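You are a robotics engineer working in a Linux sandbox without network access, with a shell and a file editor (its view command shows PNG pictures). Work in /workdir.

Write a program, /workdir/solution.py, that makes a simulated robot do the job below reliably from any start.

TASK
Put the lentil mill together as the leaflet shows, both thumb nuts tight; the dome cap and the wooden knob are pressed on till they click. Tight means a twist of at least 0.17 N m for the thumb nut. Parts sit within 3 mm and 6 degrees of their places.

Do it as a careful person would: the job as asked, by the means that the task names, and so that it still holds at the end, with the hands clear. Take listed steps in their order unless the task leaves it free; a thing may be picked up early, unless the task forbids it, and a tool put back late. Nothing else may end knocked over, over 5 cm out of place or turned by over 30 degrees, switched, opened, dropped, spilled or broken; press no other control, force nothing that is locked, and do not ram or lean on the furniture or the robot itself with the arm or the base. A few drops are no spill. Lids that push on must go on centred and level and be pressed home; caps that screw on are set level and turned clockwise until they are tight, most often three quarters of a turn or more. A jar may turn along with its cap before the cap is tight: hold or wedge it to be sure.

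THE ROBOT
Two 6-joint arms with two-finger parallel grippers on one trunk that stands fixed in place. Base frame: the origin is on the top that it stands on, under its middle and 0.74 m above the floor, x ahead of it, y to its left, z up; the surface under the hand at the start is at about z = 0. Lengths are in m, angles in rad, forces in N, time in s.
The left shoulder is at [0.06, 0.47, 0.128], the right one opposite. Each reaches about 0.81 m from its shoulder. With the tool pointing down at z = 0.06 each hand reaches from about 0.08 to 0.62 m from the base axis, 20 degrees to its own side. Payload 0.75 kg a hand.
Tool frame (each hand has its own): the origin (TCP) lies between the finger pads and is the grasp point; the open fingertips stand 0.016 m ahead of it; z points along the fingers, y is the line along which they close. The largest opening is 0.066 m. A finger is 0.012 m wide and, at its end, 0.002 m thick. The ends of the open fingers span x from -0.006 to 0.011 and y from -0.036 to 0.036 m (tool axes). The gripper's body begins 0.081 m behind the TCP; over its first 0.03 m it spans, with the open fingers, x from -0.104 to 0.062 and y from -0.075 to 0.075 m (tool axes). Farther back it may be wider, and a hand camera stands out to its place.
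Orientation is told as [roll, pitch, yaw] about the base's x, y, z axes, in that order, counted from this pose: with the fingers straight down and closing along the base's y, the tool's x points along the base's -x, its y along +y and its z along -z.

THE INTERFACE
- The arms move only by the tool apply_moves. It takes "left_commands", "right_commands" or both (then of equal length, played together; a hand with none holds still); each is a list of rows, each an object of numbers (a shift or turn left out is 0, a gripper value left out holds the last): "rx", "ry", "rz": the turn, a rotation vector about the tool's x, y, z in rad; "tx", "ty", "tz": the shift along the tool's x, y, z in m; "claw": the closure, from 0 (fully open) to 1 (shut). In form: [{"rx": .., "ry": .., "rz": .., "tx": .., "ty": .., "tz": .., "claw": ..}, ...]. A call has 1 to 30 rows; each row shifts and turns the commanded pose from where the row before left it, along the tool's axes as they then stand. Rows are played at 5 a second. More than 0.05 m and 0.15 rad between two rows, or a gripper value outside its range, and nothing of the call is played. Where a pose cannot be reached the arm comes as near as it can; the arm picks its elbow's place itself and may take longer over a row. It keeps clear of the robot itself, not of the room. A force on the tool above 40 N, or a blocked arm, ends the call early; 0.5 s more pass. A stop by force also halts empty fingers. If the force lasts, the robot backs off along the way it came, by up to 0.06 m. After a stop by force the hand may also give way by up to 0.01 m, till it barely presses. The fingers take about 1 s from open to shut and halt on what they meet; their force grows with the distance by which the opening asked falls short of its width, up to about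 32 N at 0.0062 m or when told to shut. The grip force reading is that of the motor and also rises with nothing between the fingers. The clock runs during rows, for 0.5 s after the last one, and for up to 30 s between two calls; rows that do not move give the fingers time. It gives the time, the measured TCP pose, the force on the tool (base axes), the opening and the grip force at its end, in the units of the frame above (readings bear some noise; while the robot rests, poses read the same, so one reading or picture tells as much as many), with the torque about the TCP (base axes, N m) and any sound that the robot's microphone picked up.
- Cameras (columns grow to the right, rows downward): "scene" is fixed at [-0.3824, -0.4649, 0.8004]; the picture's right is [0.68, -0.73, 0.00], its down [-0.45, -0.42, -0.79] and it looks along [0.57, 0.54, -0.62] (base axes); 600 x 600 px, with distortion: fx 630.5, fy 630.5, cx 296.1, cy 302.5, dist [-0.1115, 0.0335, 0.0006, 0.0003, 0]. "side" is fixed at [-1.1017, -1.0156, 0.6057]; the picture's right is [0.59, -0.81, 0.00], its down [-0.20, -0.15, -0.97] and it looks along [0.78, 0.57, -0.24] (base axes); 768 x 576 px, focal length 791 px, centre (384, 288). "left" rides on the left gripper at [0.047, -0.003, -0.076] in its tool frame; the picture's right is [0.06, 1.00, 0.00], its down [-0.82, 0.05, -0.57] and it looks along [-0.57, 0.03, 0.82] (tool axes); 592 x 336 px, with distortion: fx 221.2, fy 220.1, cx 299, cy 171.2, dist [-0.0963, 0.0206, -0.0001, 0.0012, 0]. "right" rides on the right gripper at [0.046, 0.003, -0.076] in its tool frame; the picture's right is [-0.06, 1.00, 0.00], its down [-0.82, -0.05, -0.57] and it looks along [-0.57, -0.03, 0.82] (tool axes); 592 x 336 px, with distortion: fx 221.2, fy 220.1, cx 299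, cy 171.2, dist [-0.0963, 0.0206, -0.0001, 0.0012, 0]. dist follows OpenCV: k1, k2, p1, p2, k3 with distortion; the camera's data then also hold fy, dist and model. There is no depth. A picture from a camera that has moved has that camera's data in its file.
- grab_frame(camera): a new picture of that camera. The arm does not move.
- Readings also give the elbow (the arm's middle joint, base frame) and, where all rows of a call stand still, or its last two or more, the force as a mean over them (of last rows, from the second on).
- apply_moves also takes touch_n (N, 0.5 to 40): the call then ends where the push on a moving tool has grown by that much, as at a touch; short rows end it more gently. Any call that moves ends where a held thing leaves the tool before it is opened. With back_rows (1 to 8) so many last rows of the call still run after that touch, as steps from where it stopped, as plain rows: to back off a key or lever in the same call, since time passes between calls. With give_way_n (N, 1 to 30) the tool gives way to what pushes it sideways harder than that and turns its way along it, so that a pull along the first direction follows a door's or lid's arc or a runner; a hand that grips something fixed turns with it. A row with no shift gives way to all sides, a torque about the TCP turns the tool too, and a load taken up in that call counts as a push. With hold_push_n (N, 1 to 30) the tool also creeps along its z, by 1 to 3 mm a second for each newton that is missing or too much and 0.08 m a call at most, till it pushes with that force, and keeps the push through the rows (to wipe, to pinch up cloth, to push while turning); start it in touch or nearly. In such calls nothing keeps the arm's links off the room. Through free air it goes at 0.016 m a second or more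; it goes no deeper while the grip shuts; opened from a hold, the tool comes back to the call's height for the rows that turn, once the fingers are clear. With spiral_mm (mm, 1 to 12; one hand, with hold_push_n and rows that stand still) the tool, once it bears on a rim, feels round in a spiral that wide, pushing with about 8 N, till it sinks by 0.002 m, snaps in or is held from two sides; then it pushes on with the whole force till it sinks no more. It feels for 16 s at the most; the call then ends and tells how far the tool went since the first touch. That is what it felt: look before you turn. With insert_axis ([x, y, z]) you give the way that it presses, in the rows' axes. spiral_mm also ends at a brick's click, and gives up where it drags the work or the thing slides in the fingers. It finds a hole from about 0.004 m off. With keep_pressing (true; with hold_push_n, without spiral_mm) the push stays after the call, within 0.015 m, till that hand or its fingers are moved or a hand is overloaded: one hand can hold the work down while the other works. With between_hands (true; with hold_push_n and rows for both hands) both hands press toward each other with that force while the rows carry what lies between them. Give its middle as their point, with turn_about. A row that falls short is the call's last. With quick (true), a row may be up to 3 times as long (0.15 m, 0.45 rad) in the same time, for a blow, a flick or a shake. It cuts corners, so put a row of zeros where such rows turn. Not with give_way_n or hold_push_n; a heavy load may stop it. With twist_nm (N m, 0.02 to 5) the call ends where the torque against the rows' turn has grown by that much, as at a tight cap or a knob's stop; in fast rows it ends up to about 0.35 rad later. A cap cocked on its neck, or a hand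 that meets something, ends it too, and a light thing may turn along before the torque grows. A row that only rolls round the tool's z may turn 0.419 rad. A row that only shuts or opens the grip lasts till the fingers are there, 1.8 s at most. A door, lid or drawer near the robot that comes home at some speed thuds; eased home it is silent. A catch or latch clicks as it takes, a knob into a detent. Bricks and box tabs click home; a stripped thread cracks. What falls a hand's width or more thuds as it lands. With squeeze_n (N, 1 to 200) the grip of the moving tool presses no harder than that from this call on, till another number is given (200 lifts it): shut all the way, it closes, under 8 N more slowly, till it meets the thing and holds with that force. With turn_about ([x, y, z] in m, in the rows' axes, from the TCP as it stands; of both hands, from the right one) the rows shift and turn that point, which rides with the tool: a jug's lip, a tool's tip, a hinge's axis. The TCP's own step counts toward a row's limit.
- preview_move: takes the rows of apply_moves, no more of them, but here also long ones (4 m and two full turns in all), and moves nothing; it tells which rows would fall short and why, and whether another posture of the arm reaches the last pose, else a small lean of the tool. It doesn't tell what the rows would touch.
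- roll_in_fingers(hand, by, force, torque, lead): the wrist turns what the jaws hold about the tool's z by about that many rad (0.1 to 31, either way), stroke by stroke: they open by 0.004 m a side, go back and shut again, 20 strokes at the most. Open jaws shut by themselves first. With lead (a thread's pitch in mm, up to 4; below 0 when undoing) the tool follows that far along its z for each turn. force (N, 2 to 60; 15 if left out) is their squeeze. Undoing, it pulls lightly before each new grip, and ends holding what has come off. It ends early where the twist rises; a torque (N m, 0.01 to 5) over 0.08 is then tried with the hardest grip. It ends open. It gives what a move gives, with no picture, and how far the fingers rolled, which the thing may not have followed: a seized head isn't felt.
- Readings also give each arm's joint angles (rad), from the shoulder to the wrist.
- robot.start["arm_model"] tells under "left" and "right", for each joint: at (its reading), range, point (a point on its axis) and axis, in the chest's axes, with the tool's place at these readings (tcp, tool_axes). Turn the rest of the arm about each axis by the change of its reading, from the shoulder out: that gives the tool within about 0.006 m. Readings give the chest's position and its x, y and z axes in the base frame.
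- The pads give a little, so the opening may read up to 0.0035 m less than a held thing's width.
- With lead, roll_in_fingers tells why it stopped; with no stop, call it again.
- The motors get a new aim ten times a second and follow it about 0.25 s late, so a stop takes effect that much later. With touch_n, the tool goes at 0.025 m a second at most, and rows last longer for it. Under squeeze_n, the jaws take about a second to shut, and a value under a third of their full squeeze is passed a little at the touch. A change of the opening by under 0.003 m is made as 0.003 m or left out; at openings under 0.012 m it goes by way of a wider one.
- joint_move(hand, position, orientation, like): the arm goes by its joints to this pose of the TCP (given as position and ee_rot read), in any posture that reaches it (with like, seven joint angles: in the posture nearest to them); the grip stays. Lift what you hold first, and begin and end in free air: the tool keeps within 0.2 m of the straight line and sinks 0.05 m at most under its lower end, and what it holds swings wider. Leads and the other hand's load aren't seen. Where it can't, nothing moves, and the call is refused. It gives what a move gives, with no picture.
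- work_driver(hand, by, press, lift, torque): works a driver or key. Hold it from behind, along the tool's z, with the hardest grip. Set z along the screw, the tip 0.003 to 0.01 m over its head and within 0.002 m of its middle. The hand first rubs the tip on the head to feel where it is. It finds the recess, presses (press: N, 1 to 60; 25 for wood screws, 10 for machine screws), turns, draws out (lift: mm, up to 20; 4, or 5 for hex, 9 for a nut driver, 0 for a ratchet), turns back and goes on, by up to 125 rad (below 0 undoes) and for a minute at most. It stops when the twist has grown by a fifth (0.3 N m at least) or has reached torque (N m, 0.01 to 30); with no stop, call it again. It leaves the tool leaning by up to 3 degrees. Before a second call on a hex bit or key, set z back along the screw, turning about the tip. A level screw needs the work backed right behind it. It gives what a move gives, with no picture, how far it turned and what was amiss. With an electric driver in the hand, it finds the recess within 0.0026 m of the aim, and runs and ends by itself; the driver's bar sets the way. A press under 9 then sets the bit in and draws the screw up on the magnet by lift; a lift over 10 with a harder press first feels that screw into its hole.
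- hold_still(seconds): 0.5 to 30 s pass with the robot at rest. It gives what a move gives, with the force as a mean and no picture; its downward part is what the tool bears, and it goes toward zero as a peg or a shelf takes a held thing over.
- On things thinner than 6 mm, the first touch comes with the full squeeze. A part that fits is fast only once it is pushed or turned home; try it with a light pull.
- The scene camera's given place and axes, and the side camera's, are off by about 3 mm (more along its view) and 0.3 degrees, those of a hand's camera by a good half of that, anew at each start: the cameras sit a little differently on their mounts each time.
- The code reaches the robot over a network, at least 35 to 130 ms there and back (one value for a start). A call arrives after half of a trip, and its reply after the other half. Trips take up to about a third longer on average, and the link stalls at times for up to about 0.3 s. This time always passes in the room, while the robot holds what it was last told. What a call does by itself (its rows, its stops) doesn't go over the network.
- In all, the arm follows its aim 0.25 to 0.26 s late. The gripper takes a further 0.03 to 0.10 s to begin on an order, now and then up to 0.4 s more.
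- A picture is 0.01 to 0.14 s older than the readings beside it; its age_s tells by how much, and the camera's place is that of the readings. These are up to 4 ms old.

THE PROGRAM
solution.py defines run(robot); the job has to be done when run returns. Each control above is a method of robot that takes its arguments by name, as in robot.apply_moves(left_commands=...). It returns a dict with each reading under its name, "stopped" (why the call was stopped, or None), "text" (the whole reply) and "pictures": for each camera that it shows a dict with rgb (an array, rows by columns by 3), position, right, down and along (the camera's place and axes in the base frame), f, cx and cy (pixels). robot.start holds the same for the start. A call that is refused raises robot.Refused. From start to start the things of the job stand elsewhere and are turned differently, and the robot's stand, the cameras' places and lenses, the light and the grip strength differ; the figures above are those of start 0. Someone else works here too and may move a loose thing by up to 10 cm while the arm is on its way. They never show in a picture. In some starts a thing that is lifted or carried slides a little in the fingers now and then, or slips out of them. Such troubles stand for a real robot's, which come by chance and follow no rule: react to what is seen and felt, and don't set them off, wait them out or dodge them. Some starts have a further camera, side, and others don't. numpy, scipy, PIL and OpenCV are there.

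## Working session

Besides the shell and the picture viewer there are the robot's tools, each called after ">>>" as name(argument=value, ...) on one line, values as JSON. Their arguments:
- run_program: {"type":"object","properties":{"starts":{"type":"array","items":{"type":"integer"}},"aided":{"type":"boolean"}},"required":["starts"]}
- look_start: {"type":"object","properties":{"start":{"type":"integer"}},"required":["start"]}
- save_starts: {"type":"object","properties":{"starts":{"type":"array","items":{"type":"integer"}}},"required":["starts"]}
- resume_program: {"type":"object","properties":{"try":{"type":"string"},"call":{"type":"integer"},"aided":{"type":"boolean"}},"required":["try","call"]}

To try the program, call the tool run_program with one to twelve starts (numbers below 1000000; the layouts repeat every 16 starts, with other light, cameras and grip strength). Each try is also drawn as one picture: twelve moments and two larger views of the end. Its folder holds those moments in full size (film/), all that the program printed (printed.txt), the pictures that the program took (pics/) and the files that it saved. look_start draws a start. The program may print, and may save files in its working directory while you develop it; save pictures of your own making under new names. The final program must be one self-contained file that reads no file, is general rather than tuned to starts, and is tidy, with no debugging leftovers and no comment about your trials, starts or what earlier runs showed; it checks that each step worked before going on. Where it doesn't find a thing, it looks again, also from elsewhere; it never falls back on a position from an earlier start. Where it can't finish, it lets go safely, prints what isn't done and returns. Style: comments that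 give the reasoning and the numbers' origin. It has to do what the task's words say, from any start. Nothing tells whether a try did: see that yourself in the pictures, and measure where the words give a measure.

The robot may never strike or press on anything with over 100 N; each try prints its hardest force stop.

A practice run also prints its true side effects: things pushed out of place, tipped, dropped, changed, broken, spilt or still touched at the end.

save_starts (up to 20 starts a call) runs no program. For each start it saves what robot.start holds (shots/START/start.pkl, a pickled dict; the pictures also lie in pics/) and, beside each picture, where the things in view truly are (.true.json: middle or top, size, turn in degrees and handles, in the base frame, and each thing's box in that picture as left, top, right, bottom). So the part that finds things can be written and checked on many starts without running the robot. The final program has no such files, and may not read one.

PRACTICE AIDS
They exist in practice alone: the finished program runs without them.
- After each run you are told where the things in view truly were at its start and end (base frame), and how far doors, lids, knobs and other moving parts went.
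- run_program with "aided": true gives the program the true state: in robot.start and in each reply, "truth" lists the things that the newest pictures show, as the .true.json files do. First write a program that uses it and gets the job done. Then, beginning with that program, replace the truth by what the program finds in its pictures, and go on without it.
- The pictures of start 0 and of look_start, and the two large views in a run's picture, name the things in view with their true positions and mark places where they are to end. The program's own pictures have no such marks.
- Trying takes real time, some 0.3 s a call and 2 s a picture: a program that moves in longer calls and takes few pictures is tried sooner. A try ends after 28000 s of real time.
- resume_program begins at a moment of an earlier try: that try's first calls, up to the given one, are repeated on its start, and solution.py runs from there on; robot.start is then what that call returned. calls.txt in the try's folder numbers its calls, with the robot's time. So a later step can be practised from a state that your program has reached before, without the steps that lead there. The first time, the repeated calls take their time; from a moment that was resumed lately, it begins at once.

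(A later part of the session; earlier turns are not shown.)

```bash
cd /workdir && cat src/g_plan.py
```

```text
# ----------------------------------------------------------------------------
# Room for the hand, and ways to hold a part
# ----------------------------------------------------------------------------

def hull_planes(corners):
    return np.unique(ConvexHull(np.array(corners) * MM).equations.round(6), axis=0)


def box_corners(x, y, z):
    return [(a, b, c) for a in x for b in y for c in z]


# Convex pieces of the gripper (mm, tool's frame; a finger's y counts outward from its pad).
FINGER_TIP = np.array([(-4, 0, 16), (8, 0, 16)]) * MM
FINGER_SOLIDS = [hull_planes(box_corners((-4, 8), (0, 2.5), (16.5,)) + box_corners((-6, 11), (0, 5), (6,))
                             + box_corners((-22, 18), (0, 32), (-44,))),
                 hull_planes(box_corners((-22, 25), (0, 33), (-44,)) + box_corners((-27, 25), (0, 51), (-52, -81)))]
# The fingers' rail, the wrist, a bracket on one side and the camera on the other.
BODY = [box_corners((-30, 28), (-76, 76), (-80, -112)), box_corners((-34, 34), (-34, 34), (-112, -230)),
        box_corners((-106, 0), (-28, 28), (-98, -160)), box_corners((28, 66), (-20, 20), (-66, -100))]
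BODY_CORNERS, BODY_SOLIDS = np.vstack(BODY) * MM, [hull_planes(corners) for corners in BODY]


def outside(planes, points):
    """At least how far the nearest of points (3 by n) lies outside a convex solid."""
    return (planes[:, :3] @ points + planes[:, 3:]).max(0).min(initial=1.0)


def room(tool, opening, points, load=None):
    """The least gap between points and the hand at tool; load is a held part's hull in the tool's frame."""
    local = tool[:3, :3].T @ (points - tool[:3, 3]).T
    local = local[:, (local[0] ** 2 + local[1] ** 2 < 0.15 ** 2) & (local[2] < (0.04 if load is None else 0.13))]
    folded = np.array([local[0], np.abs(local[1]) - opening / 2, local[2]])
    gaps = [outside(planes, folded) for planes in FINGER_SOLIDS] + [outside(planes, local) for planes in BODY_SOLIDS]
    gaps.append(apply(tool, BODY_CORNERS)[:, 2].min())   # the table
    return min(gaps + ([] if load is None else [outside(load, local)]))


def grip_pose(hold, spin, pitch, floors=()):
    """The tool in the part's frame, with the point of hold 7 mm up from the fingertips.

    These stay above each of floors, given as a normal and a height along it, or else above that of hold.
    """
    R = hand_axes(spin, pitch)
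    tool = frame(hold.point - R @ (hold.ahead, 0, 9 * MM), R)
    tips = np.vstack([FINGER_TIP + (0, side * (hold.jaws / 2 + 2.5 * MM), 0) for side in (-1, 1)])
    for normal, height in floors or [(UP, hold.floor)]:
        way = normal - R[:, 1] * (normal @ R[:, 1])   # the part stays midway between the fingers
        tool[:3, 3] += way * max(0.0, height - (apply(tool, tips) @ normal).min()) / (way @ normal)
    return tool


Grip = namedtuple('Grip', 'strain hold tool')
LEAN_COST = 3.0   # strain per rad of the hand's lean


def grips_for(kind, holds, before=UP, after=UP):
    """The grips, easiest first, for a part whose direction before points up when it is taken, and after when it is left.

    To tip it, the hand leans half that turn one way at first, and as far the other way in the end.
    """
    grips = []
    for hold in dict.fromkeys([*holds, *[hold.snug for hold in holds]]):
        floors = [(UP, hold.floor) if up[2] > 0.95 else (up, (kind.cloud @ up).min() + 2 * MM) for up in (before, after)]
        for spin in hold.spins:
            ups = np.array([before, after]) @ turn((0, 0, spin))
            askew = np.abs(ups[:, 1]).max()   # of the closing axis; it is best level
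            for lean in hold.leans if askew < (0.55 if kind is CRANK else 0.2) else ():
                tool = grip_pose(hold, spin, np.arctan2(*ups.sum(0)[::2]) + lean, floors)
                strain = LEAN_COST * (abs(lean) + askew) + hold.across * abs(np.sin(spin))
                grips.append(Grip(strain + (hold.snug is not holds[0].snug) + (hold not in holds), hold, tool))
    return sorted(grips, key=lambda grip: grip.strain)


def endwise_grips(kind, up):
    """Grips across the two ends of a part on its side: one that has rolled against something may offer no others."""
    along = unit(UP - up * up[2])
    level = frame(R=np.array([np.cross(along, up), along, up]).T)
    cloud = kind.cloud @ level[:3, :3] / MM
    size = np.ptp(cloud, axis=0)
    if abs(up[2]) > 0.9 or size[1] > 40:
        return []
    holds = Hold(cloud.min(0) + size / 2, size[1], cloud[:, 2].min() + 2, ALONG),
    grips = [Grip(grip.strain + 1.5, grip.hold, level @ grip.tool) for grip in grips_for(kind, holds)]
    holds[0].point = holds[0].snug.point = apply(level, holds[0].point)
    return grips


# The robot's camera post stands on the base's origin and leans back.
POST = np.array([(r * np.cos(a) - 0.2 * z, r * np.sin(a), z) for a in np.arange(0, 6.2, np.pi / 8)
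                 for r, z in [(0.055, 0.02), (0.055, 0.04)] + [(0.03, z) for z in np.arange(0.06, 0.5, 0.02)]])

LEAFLET_CLOUD = np.array([np.array(LEAFLET_SIZE) * (s, y, s) for s in np.linspace(0, 1, 28)
                          for y in np.linspace(-1, 1, 35)]) * MM
MILL_CLOUD = np.vstack([MILL.cloud(), lattice((FRONT * MM, -FRONT * MM), (-0.085, 0.085), DECK * MM)])
BLOCK_CLOUD = BLOCK.cloud()
# Another job's tools and boxes lie at the right, from 0.37 m beside the mill on; none is over 0.06 m high.
NEIGHBOURS = lattice((-0.2, 0.2), (-0.45, -0.37), 0.06, 0.015)
WALL_Y = 0.50   # the room's wall, from the mill, less a margin


class Part:
    """One of the parts. seat is where it belongs in the mill's frame, place where it is or last was."""

    def __init__(self, kind, seat):
        self.kind, self.seat, self.place = kind, seat, None
        self.state = 'missing'   # or 'loose' on the table, 'held', 'perched' on the mill but not home, 'fitted'
        self.on_stud = False     # a nut's thread has been started
        self.tumbled = False     # it may have fallen over
        self.misses = []         # where the hand went for it in vain

    def lose(self):
        self.state, self.tumbled = 'missing', True

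    @property
    def cloud(self):
        return apply(self.place, self.kind.cloud)

    def alike(self, place):
        """Of the poses that look like place, the one that is headed most like the part's own."""
        turned = yaw_of(inverse(place) @ self.place)
        return place @ frame(yaw=turned - wrap(turned, 2 * np.pi / self.kind.fold) if self.kind.fold else turned)


class Bench:
    """What stands where, and how the arms get about among it."""

    def __init__(self, robot):
        self.robot, self.rig = robot, Rig(robot.start)
        self.arms = self.left, self.right = [Arm(robot, side, self.rig) for side in SIDES]
        self.parts, self.leaflet, self.block = [Part(*step) for step in STEPS], None, None

    def part(self, kind):
        return next(part for part in self.parts if part.kind is kind)

    def those(self, *states):
        return [part for part in self.parts if part.state in states]

    def unseen_height(self):
        """How high the parts stand whose places are not known."""
        return max([0.0] + [part.kind.top(rest) + 0.005 for part in self.those('missing') for rest in part.kind.rests])

    def clutter(self, without=None, more=()):
        """Points on everything but the part without, which has room around it even among the neighbours."""
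        neighbours = apply(self.rig.mill, NEIGHBOURS)
        if without is not None and without.state == 'loose':
            neighbours = neighbours[cKDTree(without.cloud[:, :2]).query(neighbours[:, :2])[0] > 0.03]
        clouds = [apply(self.rig.mill, MILL_CLOUD), neighbours, POST, *more]
        clouds += [part.cloud for part in self.those('loose', 'perched', 'fitted') if part is not without]
        if self.leaflet is not None:
            clouds.append(apply(self.leaflet, LEAFLET_CLOUD))
        if self.block is not None:
            clouds.append(apply(self.block, BLOCK_CLOUD))
        return np.vstack(clouds)

    def off_wall(self, arm, q, tool):
        """The upper arm (0.3 m long, some 0.06 by 0.1 m thick) leans back toward the wall when the hand is near."""
        elbow = arm.chain.shoulder[1] + (0.3 * np.sin(-q[1]) + 0.03) * np.sin(q[0]) + 0.05 * abs(np.cos(q[0]))
        return self.rig.mill[1, 3] + WALL_Y - max(elbow, apply(tool, BODY_CORNERS)[:, 1].max() + 0.005)

    def strain(self, arm, tool, opening, clutter, rise):
        """How ill a pose suits, with a straight way up by rise: 0 at best, infinite if it can't be had."""
        q, above = arm.rough(tool), arm.rough(lifted(tool, rise))
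        if q is None or above is None or min(self.off_wall(arm, q, tool), self.off_wall(arm, above, tool)) < 0:
            return np.inf
        # What lies lower than the fingertips is no matter.
        clutter = clutter[clutter[:, 2] > apply(tool, FINGER_TIP)[:, 2].min() - 1.2 * MM]
        gaps = 1.0
        for share in (0, 0.5, 1):
            gaps = min(gaps, room(lifted(tool, rise * share), opening, clutter))
            if gaps < 1.5 * MM:
                return np.inf
        return 3 * max(0.0, 1 - gaps / 0.009) ** 2 + 0.02 * q[5] ** 4 + 5 * max(0.0, 0.8 - above[2])

    def cruising(self, arm, q):
        """A posture high over everything, near the readings q."""
        x, y, _ = arm.chain.shoulder
        reach = np.clip(np.hypot(*(self.rig.tool(arm.side, q)[:2, 3] - (x, y))), 0.35, 0.46)
        return np.r_[q[0], arm.rough(frame((x + reach, y, 0.25), hand_axes()))[1:5], q[5]]

    def route(self, arm, goal, opening):
        """Stops (joint readings) on a free way to the readings goal."""
        clutter, load = self.clutter(), None
        if arm.held:
            corners = apply(arm.grip, arm.held.kind.cloud)
            load = ConvexHull(corners).equations

        def freedom(q):
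            tool = self.rig.tool(arm.side, q)
            low = apply(tool, corners if arm.held else FINGER_TIP)[:, 2].min() - self.unseen_height()
            return min(room(tool, opening, clutter, load), low, self.off_wall(arm, q, tool) + 0.02)

        def detours(q):
            up = arm.rough(lifted(self.rig.tool(arm.side, q), 0.04))
            high = self.cruising(arm, q)
            return [way for way in ([], [up], [high], [up, high]) if all(stop is not None for stop in way)]

        ends = [(self.rig.tool(arm.side, q)[:3, 3], freedom(q)) for q in (arm.q, goal)]
        ways = [out + back[::-1] + [goal] for out in detours(arm.q) for back in detours(goal)]
        best = (-np.inf, None)
        for way in sorted(ways, key=lambda way: np.abs(np.diff([arm.q] + way, axis=0))[:, :3].sum() + 0.01 * len(way)):
            spare = np.inf
            for a, b in zip([arm.q] + way, way):
                for q in np.linspace(a, b, 2 + int(np.abs(b - a).max() / 0.04))[1:]:
                    if spare > best[0]:
                        # 20 mm all the way, but near an end no more than there is at that end.
                        at = self.rig.tool(arm.side, q)[:3, 3]
                        wanted = min([0.02] + [free - 0.002 + 0.2 * np.linalg.norm(at - end) for end, free in ends])
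                        spare = min(spare, freedom(q) - wanted)
            if spare >= 0:
                return way
            best = max(best, (spare, way), key=lambda pair: pair[0])
        log('   tight route', best[0] * 1e3)  # DEV
        if best[0] < -0.012:
            raise Trouble('no free way for the hand')
        return best[1]

    def travel(self, arm, tool, width=None):
        goal = tool if tool.ndim == 1 else arm.need(tool)
        with suppress(self.robot.Refused):   # at the very edge of its reach
            arm.anchor()
        arm.swing(self.route(arm, goal, max(arm.opening, width or 0)), width=width)

    def make_way(self, arm):
        """Sends the other arm home."""
        other = self.right if arm is self.left else self.left
        if np.abs(other.q - other.home).max() > 0.05:
            self.travel(other, other.home)

    def rise_clear(self, arm):
        """Draws the hand, and what it holds, straight up from among the things beside it."""
        tool, clutter = arm.pose, self.clutter()
        lowest = np.vstack([FINGER_TIP] + ([apply(arm.grip, arm.held.kind.cloud)] if arm.held else []))
        beside = clutter[np.hypot(*(clutter[:, :2] - tool[:2, 3]).T) < 0.04, 2]
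        rise = min(0.12, beside.max(initial=self.unseen_height()) + 0.012 - apply(tool, lowest)[:, 2].min())
        while rise > 0.002 and arm.rough(lifted(tool, rise), 0.0) is None:
            rise -= 0.01
        if rise > 0.002:
            arm.glide(lifted(tool, rise), rest=0)
```

```bash
cd /workdir && cat src/i_hand.py
```

```text
# ----------------------------------------------------------------------------
# Taking a part, and putting it down
# ----------------------------------------------------------------------------

# A way to carry a part: the hand takes it by hold with the tool at grip (part's frame) and brings it to place.
Plan = namedtuple('Plan', 'strain arm hold grip place')
NO_PLAN = Plan(np.inf, None, None, None, None)


def easiest(*plans):
    return min(plans, key=lambda plan: plan.strain)


def headroom(kind, place, grip):
    """How far above its grip the hand waits: the fingertips 15 mm over the part."""
    return kind.top(place) - apply(place @ grip, FINGER_TIP)[:, 2].min() + 0.015


def headings(kind, up, count=12):
    """Poses all round in which a part rests at the origin with its direction up pointing up."""
    axis = np.cross(up, UP)
    R = turn(unit(axis + (0, 1e-9, 0)) * np.arctan2(np.linalg.norm(axis), up[2]))
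    return [frame(yaw=yaw) @ kind.resting(R) for yaw in 2 * half_turn(count)]


def next_ups(kind, up):
    """The directions to turn up next, for a fallen part that has up pointing up.

    The hand can tip it by little more than a quarter turn; let go there, it falls onto its nearest rest.
    """
    if up[2] > -0.15:
        return [UP]
    if kind is CRANK:
        # On its back, the fingers can't get at its pin; set down askew, it rolls onto its side.
        return [unit((up[0], side, -0.87)) for side in (-0.5, 0.5)]
    bearings = 2 * half_turn(12) if up[2] < -0.99 else [np.arctan2(up[1], up[0])]
    return [np.array([-up[2] * np.cos(t), -up[2] * np.sin(t), np.hypot(*up[:2])]) for t in bearings]


class Planner:
    """Weighs the ways to take one part, with everything else where it is now, and remembers what it has weighed."""

    def __init__(self, bench, part, more=()):
        self.bench, self.part, self.kind = bench, part, part.kind
        self.clutter, self.known = bench.clutter(part, more), {}

    def recall(self, weigh, arm, place, grip):
        key = weigh, arm, grip.hold, np.round(place @ grip.tool + 1e-7, 4).tobytes()
            self.known[key] = weigh(arm, place, grip)

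    def on_table(self, arm, place, grip):
        # Across the drawer the jaws have only 5 mm to spare, which can't be helped.
        points = np.vstack([self.clutter, apply(place, self.kind.cloud)]) if grip.hold.width < 0.05 else self.clutter
        return self.bench.strain(arm, place @ grip.tool, grip.hold.jaws, points, headroom(self.kind, place, grip.tool))

    def on_mill(self, arm, place, grip):
        if self.kind is DRAWER:
            return max(self.bench.strain(arm, place @ frame((x, 0, 0)) @ grip.tool, FULL_OPENING, self.clutter, 0.04)
                       for x in (-0.095, -0.041))
        return self.bench.strain(arm, place @ grip.tool, grip.hold.width + 0.008, self.clutter,
                                 WAYS_IN[self.kind][0] * MM + 0.015)

    def carry(self, arm, start, grips, ends, weigh_end, onward=None, best=NO_PLAN):
        """The easiest plan from start to one of ends, or best; onward gives the strain of what follows an end."""
        for grip in grips:
            if best.strain < grip.strain + 0.2:
                break
            first = grip.strain + self.recall(self.on_table, arm, start, grip)
            for end in ends if first < best.strain else ():
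                strain = first + self.recall(weigh_end, arm, end, grip)
                if strain < best.strain:
                    best = easiest(best, Plan(strain + (onward(end) if onward else 0), arm, grip.hold, grip.tool, end))
        return best

    def to_seat(self, start):
        """The left hand fits every part: the mill stands within its easy reach, but not within the right one's."""
        if not stands(start):
            return NO_PLAN
        seat = self.bench.rig.mill @ self.part.seat
        ends = [seat @ frame(yaw=t) for t in self.kind.turns()]
        if 'grips' not in self.known:
            self.known['grips'] = grips_for(self.kind, self.kind.holds[:1])
        return self.carry(self.bench.left, start, self.known['grips'], ends, self.on_mill)

    def to_table(self, start, ups, spots, onward=None):
        """The easiest plan to bring the part to one of spots, the first ones rather, with one of ups pointing up."""
        ways = [(grips_for(self.kind, self.kind.holds, start[2, :3], up), headings(self.kind, up)) for up in ups]
        if np.allclose(ups[0], start[2, :3]):
            ways.append((endwise_grips(self.kind, ups[0]), ways[0][1]))
        best = NO_PLAN
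        for number, spot in enumerate(spots):
            if best.strain < 1 + 0.3 * number:
                break
            for grips, poses in ways:
                for arm in self.bench.arms:
                    best = self.carry(arm, start, grips, [frame(spot) @ pose for pose in poses], self.on_table, onward, best)
        return best

    def onward(self, place):
        """The strain of the move that would follow from place."""
        alike = place[:3, 3] if stands(place) and not self.kind.fold else place
        key = np.round(alike, 3).tobytes()
            self.known[key] = (self.to_seat(place) if stands(place) else self.to_table(
                place, next_ups(self.kind, place[2, :3]), [place[:3, 3] * (1, 1, 0)])).strain

    def shift(self, shunned=None):
        """The easiest plan to set the part where it can be taken on from; a fallen one is tipped if that can be done."""
        start, spots = self.part.place, self.bench.spots(self.part)
        if shunned:
            spots = [spot for spot in spots if np.linalg.norm(spot - shunned.place[:3, 3]) > 0.1]
        nearest = sorted(spots, key=lambda spot: np.linalg.norm(spot - start[:3, 3]))[:1]
        plan = NO_PLAN if stands(start) else self.to_table(start, next_ups(self.kind, start[2, :3]), spots[:8] + nearest)
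        return plan if plan.strain < 4 else easiest(plan, self.to_table(start, [start[2, :3]], spots, self.onward))


class Handling(Finder):
    """Picking up and setting down, each checked by eye and by the fingers' opening."""

    def lane(self):
        """The table that the drawer and the fingers on its sides pass over."""
        return apply(self.rig.mill, lattice((-0.175, -0.062), (-0.042, 0.042), 0.0, 0.006))

    def spots(self, part):
        """Free places on the table, those nearest to the middle between the arms first."""
        keep_lane = part.kind is not DRAWER and self.part(DRAWER).state != 'fitted'
        clutter = self.clutter(part, [self.lane()] if keep_lane else [])
        tree = cKDTree(clutter[clutter[:, 2] < 0.13, :2])
        places = lattice((0.14, 0.46), (-0.12, 0.42), 0.0, 0.02)
        radius = np.hypot(*apply(part.kind.resting(part.place[:3, :3]), part.kind.cloud).T[:2]).max()
        spare = tree.query(places[:, :2])[0] - radius
        cost = np.linalg.norm(places - (0.22, 0.04, 0), axis=1) - 2 * np.minimum(spare, 0.05)
        spots = []
        for index in np.argsort(cost):
            if spare[index] > 0.012 and all(np.linalg.norm(places[index] - spot) > 0.035 for spot in spots):
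                spots.append(places[index])
        return spots[:25]

    def sight_loose(self, shot, part, reach):
        """Where a part on the table is, within reach px of where it was thought to be; None if it isn't there."""
        kind = part.kind
        turns = half_turn(8) / 2 if kind.fold == 4 else half_turn(12) if kind is RING else (0,)
        guesses = [part.place @ frame(yaw=t) for t in (turns if abs(part.place[2, 2]) > 0.95 else (0,))]
        if kind.fold in (1, 2) or not stands(part.place):
            guesses += [nudge(part.place, np.r_[0, 0, 0, 0, 0, t]) for t in (-0.15, 0.15)]
        sight = self.sight_on_table(shot, kind, guesses, 0.02, reach)
        log_sight('loose', part, sight, shot)  # DEV
        if not sight or sight.score < 0.36:
            return None
        return part.alike(upright(sight.place) if stands(part.place) else sight.place)

    def sight_lugs(self, shot, pose, others):
        """The ring may have turned about its own axis in the fingers, which only its lugs tell."""
        others, info = others + [(RING_BODY, pose)], belief(shot, 0.0002, (0.002, 0.002, 0.03), pose[:3, :3].T)
        sights = [Sight(shot, RING_LUGS, pose @ frame(yaw=t), info, others=others, reaches=(2, 2))
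                  for t in (0, -0.05, 0.05, -0.1, 0.1, -0.15, 0.15, -0.2, 0.2)]
        best = max(sights, key=lambda sight: sight.score)
        log('   turned', sights[0].score, best.score, best.count)  # DEV
        return best.pose if best.score > max(0.4, sights[0].score + 0.15) else pose

    def sight_held(self, shot, arm, first=False):
        """Corrects the held part's pose in the hand."""
        mount, model, others = self.rig.mount(arm.side), arm.held.kind.model, self.screens(shot, arm.held)
        spread = ((0.0012, 0.0006, 0.001), (0.005, 0.005, 0.1)) if first else ((0.001, 0.0005, 0.0005), (0.005, 0.008, 0.03))
        sight = Sight(shot, model, inverse(mount) @ arm.grip, belief(shot, *spread, mount[:3, :3]), others=others)
        # It may also have slid down in the fingers, or turned between them. Such a looser fit
        # scores up to 0.11 better by chance alone, and 0.3 or more when the part has moved.
        pads = frame((0.002, 0, 0.009))
        guesses = [shot.tool @ frame((0, 0, slide)) @ pads @ frame(R=turn((0, t, 0))) @ inverse(pads) @ arm.grip
                   for slide in (-0.004, 0, 0.004, 0.008) for t in (0, -0.12, 0.12, -0.24, 0.24)]
        slid = seek(shot, model, guesses, belief(shot, (0.003, 0.0005, 0.003), (0.005, 0.1, 0.03), mount[:3, :3]),
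                    5, others, 5)
        if slid and slid.score > sight.score + 0.13:
            log('   SLID', sight.score)  # DEV
            sight = slid
        if arm.held.kind is RING:
            sight.pose = self.sight_lugs(shot, sight.pose, others)
        log_sight('held', arm.held, sight, shot, gap(mount @ sight.pose, arm.grip) * 1e3)  # DEV
        if sight.score > 0.3:
            arm.grip = mount @ sight.pose

    def close_on(self, arm, part, place, hold, grip):
        """From just above a part at place, brings the tool to grip (part's frame) and closes the fingers."""
        arm.arrive(place @ grip, 0.005 * UP)
        arm.fingers(0.0)
        log('   opening', arm.opening * 1e3, hold.width * 1e3, arm.reply[arm.side + '_finger_force'])  # DEV
        if not hold.fits(arm.opening):
            if part.state == 'loose':
                part.lose()
                part.misses.append(part.cloud.mean(0))
            arm.fingers(hold.jaws)
            raise Trouble('the fingers did not close on the %s' % part.kind.name)
        # The fingers have centred it; it still stands where it did, which tells its height and its lean.
        arm.held, arm.hold, arm.grip, part.state = part, hold, inverse(arm.pose) @ place, 'held'
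        arm.grip[:3, 3] -= (0, apply(arm.grip, hold.point)[1], 0)

    def grasp(self, arm, *how):
        self.close_on(arm, *how)
        self.sight_held(arm.look(), arm, first=True)

    def take(self, part, plan):
        """Picks up a loose part. Returns False, with the part's place corrected, if it lies otherwise than planned."""
        arm, planned, rise = plan.arm, part.place, headroom(part.kind, part.place, plan.grip)
        self.make_way(arm)
        self.travel(arm, lifted(planned @ plan.grip, rise), plan.hold.jaws)
        for reach in (24, 8):
            place = self.sight_loose(arm.look(), part, reach)
            if place is None:
                part.state = 'missing'
                part.misses.append(part.cloud.mean(0))
                raise Trouble('the %s is not where it was' % part.kind.name)
            self.put(part, part.kind.grounded(place, planned))
            over = lifted(place @ plan.grip, rise)
            if (np.hypot(*gap(place, planned)[:2]) > 0.012 or abs(gap(place, planned)[5]) > 0.15
                    or any(arm.rough(tool, 0.01) is None for tool in (over, place @ plan.grip))):
                return False
            if np.hypot(*gap(over, arm.pose)[:2]) < 0.004 and abs(gap(over, arm.pose)[5]) < 0.05:
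                break
            arm.glide(over, rest=2)
        self.grasp(arm, part, place, plan.hold, plan.grip)
        arm.glide(lifted(arm.pose, 0.03), rest=0)
        return True

    def let_go(self, arm, state, play=0.008):
        """Opens the fingers a little and draws the hand straight up."""
        part = arm.held
        part.place = arm.pose @ arm.grip
        arm.relax()
        arm.fingers(min(FULL_OPENING, arm.hold.width + play))
        arm.held, part.state = None, state
        self.rise_clear(arm)

    def set_down(self, arm, place):
        """Stands the held part on the table."""
        part = arm.held
        self.travel(arm, lifted(place, 0.025) @ inverse(arm.grip))
        self.sight_held(arm.look(), arm)
        arm.glide(lifted(place, -0.002) @ inverse(arm.grip), speed=0.03)
        log('   set down', gap(place, arm.pose @ arm.grip) * 1e3)  # DEV
        self.let_go(arm, 'loose', play=0.012)
        part.place = part.kind.grounded(part.place, place)
        if part.tumbled:
            part.lose()   # it may have rolled, or fallen over again

    def put_aside(self, arm):
        """Sets the held part down wherever there is room, the same way up as it was taken."""
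        part, grip = arm.held, Grip(0, arm.hold, inverse(arm.grip))
        planner, poses = Planner(self, part), headings(part.kind, UP if stands(part.place) else part.place[2, :3])
        places = [frame(spot) @ pose for spot in self.spots(part) for pose in poses]
        self.set_down(arm, min(places, key=lambda place: planner.on_table(arm, place, grip)))
```

```bash
cd /workdir && cat src/h_find.py
```

```text
# ----------------------------------------------------------------------------
# Finding the mill, the leaflet and the parts
# ----------------------------------------------------------------------------

# Views of the mill (yaw, pitch, distance, roll) that bend each joint of an arm in different ways.
MILL_VIEWS = {'left': ((-0.8, 0, 0.24), (0.4, 0, 0.2), (-0.4, -0.5, 0.24), (-1.0, -0.3, 0.24), (-2.2, -0.1, 0.2),
                       (-2.9, 0, 0.18), (-1.4, 0, 0.2, 0.3), (-0.3, 0, 0.2, -0.3), (-1.0, 0.2, 0.18), (-0.6, 0, 0.17)),
              'right': ((1.1, -0.5, 0.27), (1.9, -0.5, 0.27, -0.3), (0.3, -0.4, 0.27, 0.4), (1.1, -0.7, 0.3),
                        (2.6, 0, 0.26, -0.5), (1.2, -0.25, 0.27), (0, -0.5, 0.35))}
SEARCH_SHOTS = 30      # some 12 cover the whole table
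SURVEY_HEIGHT = 0.15   # the fingertips then pass 20 mm over the spindle, the tallest part


class Survey(Bench):

    def screens(self, shot, *sought):
        """What may hide the things sought (parts, or MILL) in a shot, with poses in the camera's frame."""
        things = [(part.kind.model, part.place) for part in self.those('perched', 'fitted') if part not in sought]
        things += [(arm.held.kind.model, arm.pose @ arm.grip) for arm in self.arms if arm.held not in (None, *sought)]
        things += [] if MILL in sought else [(MILL, self.rig.mill)]
        return [(model, inverse(shot.pose) @ place) for model, place in things]

    def room_shots(self):
        """Pictures of the whole table: from the fixed cameras, then from each hand."""
        for camera in ('scene', 'side'):
            if camera in self.robot.start['pictures']:
                yield Shot(self.robot.grab_frame(camera=camera)['pictures'][camera])
        for arm in self.arms:
            inward = -np.sign(arm.chain.shoulder[1])
            arm.anchor(arm.need(frame((0.3, -0.2 * inward, 0.3), hand_axes(0.9 * inward))))
            yield arm.look()
            arm.anchor(arm.home)

    def find_furniture(self):
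        """The mill and the leaflet: both stand ahead of the robot and face it, more or less."""
        mill = leaflet = None
        for shot in self.room_shots():
            keep(shot, 'room')  # DEV
            flat = belief(shot, (1, 1, 0.001), (0.001, 0.001, 0.2))
            if mill is None:
                guesses = [frame(at, yaw=yaw) for at in lattice((0.25, 0.45), (-0.1, 0.3), 0, 0.05)
                           for yaw in (-0.15, 0, 0.15)]
                sight = seek(shot, MILL, guesses, flat, 22, (), 8, WIDE)
                log('room mill', sight and (sight.score, sight.count, sight.place[:3, 3] * 1e3))  # DEV
                mill = upright(sight.place, 0.0) if sight and sight.score > 0.45 and sight.count > 200 else None
            if leaflet is None:
                guesses = [frame(at, yaw=yaw) for at in lattice((0.42, 0.62), (-0.15, 0.35), 0, 0.05)
                           for yaw in np.linspace(-0.25, 0.25, 11)]
                sight = seek(shot, LEAFLET, guesses, flat, 22, (), 10, WIDE)
                log('room leaflet', sight and (sight.score, sight.count, sight.place[:3, 3] * 1e3))  # DEV
                leaflet = upright(sight.place, 0.0) if sight and sight.score > 0.5 and sight.count > 100 else None
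            if mill is not None and leaflet is not None:
                break
        if mill is None:
            raise Trouble('the mill is not to be seen')
        self.rig.mill_guess, self.leaflet = mill, leaflet

    def sight_mill(self, shot, reach=15):
        if sum(side == shot.side for side, *_ in self.rig.sights) < 2:
            # An arm's first sights may be off by 6 degrees and 30 mm: try other rolls and distances, too.
            pose = inverse(shot.pose) @ self.rig.mill
            guesses = [shot.pose @ nudge(pose, np.r_[pose[:3, 3] * farther, 0, 0, roll])
                       for roll in np.linspace(-0.12, 0.12, 5) for farther in (-0.05, 0, 0.05)]
            reach = 45
        else:
            guesses = [self.rig.mill]
        sight = seek(shot, MILL, guesses, belief(shot, 0.02, 0.06), reach, self.screens(shot, MILL), 4, WIDE)
        log_sight('mill', None, sight, shot, sight and gap(sight.place, self.rig.mill) * 1e3)  # DEV
        if sight and sight.score > 0.45 and sight.count > 200:
            self.rig.learn(sight)
            self.rig.place(shot)

    def look_from(self, arm, tool):
        """A shot with the hand at tool, or None if the way there is barred: there are other places to look from."""
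        try:
            self.make_way(arm)
            self.travel(arm, tool, FULL_OPENING)
        except (Trouble, self.robot.Refused) as trouble:
            log('   no look', str(trouble))  # DEV
            print('A view is left out: %s' % trouble)
            return None
        return arm.look()

    def view(self, arm, target, yaw, pitch, distance, roll=0.0):
        """Looks at target from distance or a little farther, with the hand so turned; None if it can't get there."""
        R, mount = hand_axes(yaw, pitch, roll), self.rig.mounts[arm.side]
        for farther in (0, 0.025, 0.05):
            # The line of sight passes between the fingertips.
            tool = frame(target - R @ (unit((-0.27, 0, 0.96)) * (distance + farther) + mount[:3, 3]), R)
            high = tool[2, 3] > self.unseen_height() + 0.03
            if high and self.strain(arm, tool, FULL_OPENING, self.clutter(), 0.0) < 2.5:
                return self.look_from(arm, tool)
        return None

    def calibrate(self, arm):
        shots = []
        for view in MILL_VIEWS[arm.side]:
            shot = self.view(arm, self.rig.mill[:3, 3] + DECK * MM * UP, *view)
            if shot is not None:
                self.sight_mill(shot)
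                shots.append(shot)
        if sum(side == arm.side for side, *_ in self.rig.sights) < 3:
            raise Trouble('the %s hand does not make out the mill' % arm.side)
        return shots

    def refine_leaflet(self, shots):
        """From afar the leaflet's distance is unsure by 20 mm; the hands' shots show it from close by."""
        sights = [seek(shot, LEAFLET, [self.leaflet], belief(shot, (0.02, 0.01, 0.001), (0.002, 0.002, 0.03)), 16,
                       self.screens(shot), 1, WIDE) for shot in shots]
        steps = [gap(sight.place, self.leaflet) for sight in sights if sight and sight.score > 0.55 and sight.count > 50]
        log('leaflet', len(steps), np.array(steps).reshape(-1, 6)[:, 0] * 1e3)  # DEV
        if len(steps) > 2:
            self.leaflet = upright(nudge(self.leaflet, np.median(steps, axis=0)), 0.0)

    def off_leaflet(self, points):
        """Which of points lie before or beside the leaflet, whose edges and drawings would pass for parts."""
        if self.leaflet is None:
            return np.ones(len(points), bool)
        x, y, _ = apply(inverse(self.leaflet), points).T
        return (x < -0.008) | (np.abs(y) > LEAFLET_SIZE[1] * MM + 0.005)

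    def table(self):
        """Cells of the table where a part may lie."""
        cells = lattice((0.02, 0.58), self.rig.mill[1, 3] + np.array([-0.38, 0.46]), 0.01, 0.02)
        fixed = [apply(self.rig.mill, MILL_CLOUD), POST[POST[:, 2] < 0.05]]
        keep = cKDTree(np.vstack(fixed)[:, :2]).query(cells[:, :2])[0] > 0.012
        for arm in self.arms:
            keep &= np.hypot(*(cells - arm.chain.shoulder).T[:2]) > 0.12
        return cells[keep & self.off_leaflet(cells)]

    def sharpness(self, shot, camera, points):
        """Pixels per mm with which the camera of shot shows points of the table from the pose camera."""
        seen = apply(inverse(camera), points)
        distance = np.linalg.norm(seen, axis=1)
        back = inverse(self.rig.mill)
        clear = ~MILL_BOX.hides(apply(back, points), apply(back, camera[:3, 3]))
        pixels = shot.project(seen)
        for margin in ((12, 12), (-12, 12), (0, -12)):
            clear &= shot.shows(pixels + margin)
        return shot.focal[0] * MM / distance * np.sqrt((camera[2, 3] - points[:, 2]) / distance) * clear

    def outlooks(self, cells):
        """The poses from which a hand can look down on the table, and how sharply each shows each cell."""
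        poses = []
        for arm in self.arms:
            for at in lattice((0.08, 0.5), (-0.36, 0.6), SURVEY_HEIGHT, 0.06):
                for yaw in np.arange(8) * np.pi / 4:
                    tool = frame(at, hand_axes(yaw))
                    q = arm.rough(tool)
                    if q is not None and abs(q[5]) < 2.6:
                        poses.append((arm, tool, q, self.sharpness(arm.blank, tool @ self.rig.mount(arm.side), cells)))
        return poses

    def tour(self, weights_of, shots=()):
        """Yields shots of the table, each from where it shows most of what has not been seen well.

        weights_of tells for cells how likely the things sought lie there.
        """
        cells = self.table()
        weights, poses, last = weights_of(cells), self.outlooks(cells), self.left

        def worth(sharpness):
            """The chance that a part is made out: none at 0.5 px per mm, most often at 0.9."""
            return np.interp(sharpness, (0.5, 0.9), (0, 0.85))

        for shot in shots:
            weights = weights * (1 - worth(self.sharpness(shot, shot.pose, cells)))
        while poses:
            clutter = self.clutter()
            gains = [weights @ worth(sharp) / (1 + 0.1 * np.abs(q - arm.q).max() + 0.4 * (arm is not last))
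                     for arm, _, q, sharp in poses]
            for index in np.argsort(gains)[::-1]:
                arm, tool, q, sharp = poses[index]
                if self.strain(arm, tool, FULL_OPENING, clutter, 0.0) < 0.5:
                    break
            else:
                return
            del poses[index]
            shot = self.look_from(arm, tool)
            if shot is not None:
                weights, last = weights * (1 - worth(sharp)), arm
                log('   tour', arm.side, tool[:2, 3] * 1e3, gains[index], weights.sum())  # DEV
                yield shot


def rings(z, *radii):
    shape = Lathe([(radius, z) for radius in radii], pitch=1)
    return shape.points, shape.tangents


def level_edges(kind, z, middle):
    """The edges of a part at height z, about the point middle on its x axis."""
    points, tangents = kind.model.edges(9 * UP)
    level = (np.abs(points[:, 2] - z * MM) < 0.2 * MM) & (np.hypot(*tangents.T[:2]) > 0.9)
    return points[level] - (middle * MM, 0, 0), tangents[level]


def half_turn(count):
    return np.arange(count) * np.pi / count


def standing(kind, yaws=(0.0,), middle=0.0, height=0.0):
    return [frame(height * MM * UP, yaw=yaw) @ frame((-middle * MM, 0, 0)) for yaw in yaws]


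# The outline by which a part shows from above, the yaws at which to try it, and the poses that it may stand for.
Sign = namedtuple('Sign', 'kind outline yaws poses')
SIGNS = [Sign(DRAWER, level_edges(DRAWER, 31.8, 41), half_turn(36), standing(DRAWER, ALONG, 41)),
         Sign(CRANK, level_edges(CRANK, 11.5, 32), half_turn(36), standing(CRANK, ALONG, 32)),
         Sign(SPINDLE, rings(BLOCK_TOP, 27), [0], standing(SPINDLE, half_turn(4) / 2, height=BLOCK_TOP)),
         Sign(CONE, rings(20, 10.2, 5.6), [0], standing(CONE, half_turn(6) / 2)),
         Sign(RING, rings(19.9, 23.9, 18.9), [0], standing(RING, half_turn(12))),
         Sign(HOPPER, rings(36, 36.1, 33.9, 9.6, 5.4), [0], standing(HOPPER, half_turn(36))),
         Sign(NUT, rings(15, 11.7, 3.1), [0], standing(NUT)),
         Sign(COLLAR, rings(9.8, 10.55, 5.15), [0], standing(COLLAR)),
         Sign(CAP, rings(7, 8.5), [0], standing(CAP)),
         Sign(KNOB, rings(21, 13.4), [0], standing(KNOB))]
LARGE = (DRAWER, SPINDLE, RING, HOPPER, CRANK)   # their details may pass for the small round parts


def shown_edges(kind, rest, eye):
    """The edge points and tangents that show from eye, of a part that lies at rest."""
    eye = apply(inverse(rest), eye)
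    points, tangents = kind.model.edges(eye)
    keep = tangents.any(1) & ~kind.model.hides(points, eye)
    return apply(rest, points[keep]), tangents[keep] @ rest[:3, :3].T


def fallen_sign(kind, rest):
    """The sign of a part that lies at rest: all that shows of it from straight above."""
    points, tangents = shown_edges(kind, rest, 9 * UP)
    level = np.hypot(*tangents.T[:2]) > 0.5
    outline = points[level], unit(tangents[level] * (1, 1, 0))
    if abs(rest[2, 2]) > 0.99:
        return Sign(kind, outline, [0], [frame(yaw=yaw) @ rest for yaw in half_turn(12 if kind.fold else 1)])
    return Sign(kind, outline, 2 * half_turn(72 if kind in (SPINDLE, CRANK) else 18),
                [frame(yaw=yaw) @ rest for yaw in (0, np.pi)])


FALLEN_SIGNS = [fallen_sign(sign.kind, rest) for sign in SIGNS for rest in sign.kind.rests[1:]]
# Dropped straight, the spindle stays standing on its journal.
FALLEN_SIGNS.append(Sign(SPINDLE, [edges[::2] for edges in shown_edges(SPINDLE, SPINDLE.rests[0], (-0.12, 0, 0.226))],
                         None, standing(SPINDLE, half_turn(4) / 2, height=12)))


def in_block(kind, place):
    return kind is SPINDLE and stands(place) and kind.foot(place) > 0.0025


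def footprint(cloud):
    """Points that fill what a part covers of the table."""
    middle = cloud[:, :2].mean(0)
    return np.vstack([middle + share * (cloud[:, :2] - middle) for share in (1, 0.8, 0.6, 0.4, 0.2)])


def shows_hole(shot, pose):
    """Whether the middle of the cap's underside is darker than the face around it; on the dome it is brighter."""
    middle, face = (shot.sample(shot.project(apply(pose, rings(0, r)[0]))[None]).mean() for r in (1.2, 5.8))
    return middle < 0.9 * face


class Lead:
    """A place where a part of some kind may lie. Each shot that shows it votes: a weight, a score, a count of edges."""

    def __init__(self, kind, place, sign=None, spot=None, peak=0.0):
        self.kind, self.place, self.sign, self.spot, self.peak = kind, place, sign, spot, peak
        self.votes = {}

    @property
    def middle(self):
        return apply(self.place, self.kind.cloud.mean(0))

    @property
    def weight(self):
        return sum(weight for weight, _, _ in self.votes.values())

    @property
    def score(self):
        return sum(weight * score for weight, score, _ in self.votes.values()) / (self.weight + 1e-9)

    @property
    def evidence(self):
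        """A wrong rest may score as well as the right one, but it accounts for fewer edges."""
        return sum(weight * (score - 0.2) * count for weight, score, count in self.votes.values())

    def looks(self, targets):
        """How many of targets, as those of the close looks, lie at this place."""
        return sum(np.linalg.norm(target - self.middle) < 0.025 for target in targets)

    def outdone(self, leads):
        return self.sign and any(other.kind is self.kind and np.linalg.norm(other.middle - self.middle) < 0.015
                                 and other.evidence > self.evidence for other in leads)


class Finder(Survey):

    def put(self, part, place):
        part.place, part.state = place, 'loose'
        part.tumbled |= not stands(place)
        if in_block(part.kind, place):
            self.block = place

    def sight_on_table(self, shot, kind, guesses, spread, reach):
        """Fits a part that lies on the table, within reach px of one of guesses."""
        model = SPINDLE_IN_BLOCK if in_block(kind, guesses[0]) else kind.model
        # How a fallen part lies is known only roughly, and the height of its origin changes with that.
        tilt, height = (0.004, 0.0012) if abs(guesses[0][2, 2]) > 0.99 else (0.04, 0.0015)
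        sight = seek(shot.by_tint() if kind is CAP else shot, model, guesses,
                     belief(shot, (spread, spread, height), (tilt, tilt, 0.2)), reach, self.screens(shot), min(4, len(guesses)))
        if sight and kind is CAP and guesses[0][2, 2] < -0.9 and not shows_hole(shot, sight.pose):
            sight.score /= 2
        return sight

    def blockers(self):
        """Clouds of the things that hide the table."""
        clouds = [apply(self.rig.mill, MILL_CLOUD), POST] + [part.cloud for part in self.those('perched', 'fitted')]
        clouds += [arm.chain.shoulder * (1, 1, 0) + lattice((-0.1, 0.1), (-0.1, 0.1), (0, 0.07), 0.2) for arm in self.arms]
        if self.leaflet is not None:
            clouds.append(apply(self.leaflet, np.vstack([LEAFLET_CLOUD, LEAFLET_CLOUD * (1, 1, 0)])))
        return clouds

    def collect(self, shot, leads, kinds, fallen, known):
        """Adds a lead for each outline of one of kinds that stands out in a shot; those in fallen may lie anyhow."""
        y = self.rig.mill[1, 3]
        area = (0.0, y - 0.43), (0.64, y + WALL_Y)
        views = [TopView(picture, area, self.blockers()) for picture in (shot, shot.by_tint())]
        # Wood grain scores up to 0.3 on a long outline, and 0.44 on a small ring.
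        tries = [(sign, views[sign.kind is CAP], 0.32 if sign.kind in (DRAWER, CRANK) else 0.42) for sign in SIGNS
                 if sign.kind in kinds]
        for kind in fallen:
            # A fallen part's outline changes with the line of sight: it only stands out with the known parts blanked.
            view = TopView(shot.by_tint() if kind is CAP else shot, area, self.blockers() + known)
            tries += [(sign, view, 0.2) for sign in FALLEN_SIGNS if sign.kind is kind]
        for sign, view, least in tries:
            peaks = view.leaning_peaks(*sign.outline, 4) if sign.yaws is None else view.peaks(*sign.outline, sign.yaws, 3)
            for peak, *spot, yaw in peaks:
                spot = np.r_[spot, 0]
                rivals = [lead.peak for lead in leads if lead.sign is sign and np.linalg.norm(lead.spot - spot) < 0.006]
                if peak > max([least] + rivals):
                    guesses = [frame(spot, yaw=yaw) @ pose for pose in sign.poses]
                    sight = self.sight_on_table(shot, sign.kind, guesses, 0.004, 4)
                    if sight and sight.score > 0.3 and self.off_leaflet(apply(sight.place, sign.kind.cloud)).mean() > 0.8:
                        leads.append(Lead(sign.kind, sign.kind.grounded(sight.place, guesses[0]), sign, spot, peak))

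    def rivals(self, shot, lead):
        """Leads for each way in which a small part may lie where lead has it: its outlines are much alike."""
        kind = lead.kind
        for rest in kind.rests if kind not in (DRAWER, SPINDLE, HOPPER, CRANK) else ():
            yaws = 2 * half_turn(18) if abs(rest[2, 2]) < 0.99 else half_turn(12 if kind.fold else 1)
            guesses = [frame(lead.middle * (1, 1, 0), yaw=yaw) @ rest for yaw in yaws]
            sight = self.sight_on_table(shot, kind, guesses, 0.006, 10)
            if sight and sight.score > 0.3:
                yield Lead(kind, kind.grounded(sight.place, rest), True, lead.spot)

    def rate(self, lead, shots):
        """Lets the shots vote, each by its sharpness there and by the share of the part that it shows."""
        for shot in shots:
            if shot not in lead.votes:
                sharp = self.sharpness(shot, shot.pose, lead.middle[None] * (1, 1, 0.5))[0]
                sight = sharp > 0.55 and self.sight_on_table(shot, lead.kind, [lead.place], 0.004, 3)
                lead.votes[shot] = ((sharp - 0.5) * sight.share, sight.score, sight.count) if sight else (0.0, 0.0, 0)
                if sight and sight.score > 0.4 and lead.votes[shot] == max(lead.votes.values()):
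                    lead.place = lead.kind.grounded(sight.place, lead.place)

    def choose(self, leads, parts, targets):
        """Gives each of parts the best lead of its kind that lies clear of better ones; returns those leads."""
        chosen, taken = [], [np.ones((1, 2))]
        if self.block is not None and self.part(SPINDLE) not in parts:
            taken.append(footprint(apply(self.block, BLOCK_CLOUD)))
        for part in parts:
            part.state = 'missing'

        def merit(lead):
            """Its score, less what earlier tries to take the part from there tell against it."""
            return lead.score - 0.05 * sum(lead.looks(part.misses) for part in parts if part.kind is lead.kind)

        leads = [lead for lead in leads if merit(lead) > (0.4 if lead.kind in LARGE or lead.looks(targets) else 0.33)
                 and (lead.weight > 0.3 or lead.looks(targets) < 2)]
        for lead in sorted(leads, key=lambda lead: -merit(lead) - 0.3 * (lead.kind in LARGE)):
            part = next((part for part in parts if part.kind is lead.kind and part.state == 'missing'), None)
            cloud = apply(lead.place, lead.kind.cloud)
            overlap = np.mean(cKDTree(np.vstack(taken)).query(footprint(cloud))[0] < 0.002)
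            if part and overlap < 0.2 and not lead.outdone(leads):
                self.put(part, lead.place)
                chosen.append(lead)
                taken.append(footprint(apply(self.block, BLOCK_CLOUD) if in_block(lead.kind, lead.place) else cloud))
        return chosen

    def close_look(self, target, earlier):
        """A shot of target from near, by whichever hand can get there, or None; each time from another side."""
        for pitch in (-0.4, 0.0):
            for arm in sorted(self.arms, key=lambda arm: np.linalg.norm(arm.chain.shoulder - target)):
                x, y, _ = target - arm.chain.shoulder
                for yaw in np.arctan2(y, x) + 1.9 * earlier + np.array([0, 0.5, -0.5, 1.1, -1.1, 2.4, -2.4]):
                    shot = self.view(arm, target, yaw, pitch, 0.15)
                    if shot is not None:
                        return shot
        return None

    def search(self, shots):
        """Finds the missing parts, most likely near where they last were; also notes others that have moved."""
        parts, shots, targets = self.those('missing', 'loose'), list(shots), []
        kinds, known = {part.kind for part in parts}, [part.cloud for part in self.those('loose')]
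        fallen = {part.kind for part in self.those('missing') if part.tumbled}
        lasts = [part.place[:2, 3] for part in self.those('missing') if part.place is not None]
        leads = [Lead(part.kind, part.place) for part in self.those('loose')]
        for lead in leads:
            lead.votes[None] = (0.4, 0.7, 0)   # as from one good shot
        for shot in shots:
            self.collect(shot, leads, kinds, fallen, known)

        def weights_of(cells):
            nearness = [np.exp(-(np.linalg.norm(cells[:, :2] - last, axis=1) / 0.09) ** 2) for last in lasts]
            return sum(nearness, np.full(len(cells), 0.01))

        def doubtful(lead):
            needed = 2 if lead.weight < 0.3 or lead.sign and lead.kind in fallen else lead.score < 0.5
            return lead.looks(targets) < needed

        tour = self.tour(weights_of, tuple(shots))
        for _ in range(SEARCH_SHOTS):
            for lead in leads:
                self.rate(lead, shots)
            chosen = self.choose(leads, parts, targets)
            doubts = [lead for lead in chosen if doubtful(lead)]
            log('   search', len(shots), [p.kind.name for p in self.those('missing')], [(d.kind.name, int(d.score * 100), int(d.weight * 100), int(d.place[2, 2] * 100)) for d in doubts])  # DEV
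            if len(chosen) < len(parts):
                shot = next(tour, None)
            elif doubts:
                shot = self.close_look(doubts[0].middle, doubts[0].looks(targets))
                targets.append(doubts[0].middle)
                if shot is not None and doubts[0].kind in fallen:
                    leads += list(self.rivals(shot, doubts[0]))
            else:
                log_found(chosen, shots)  # DEV
                return
            if shot is not None:
                keep(shot, 'tour')  # DEV
                shots.append(shot)
                self.collect(shot, leads, kinds, fallen, known)
        for part in self.those('missing'):
            part.lose()
        if self.those('missing'):
            raise NotFound('the %s is not to be found' % self.those('missing')[0].kind.name)
```

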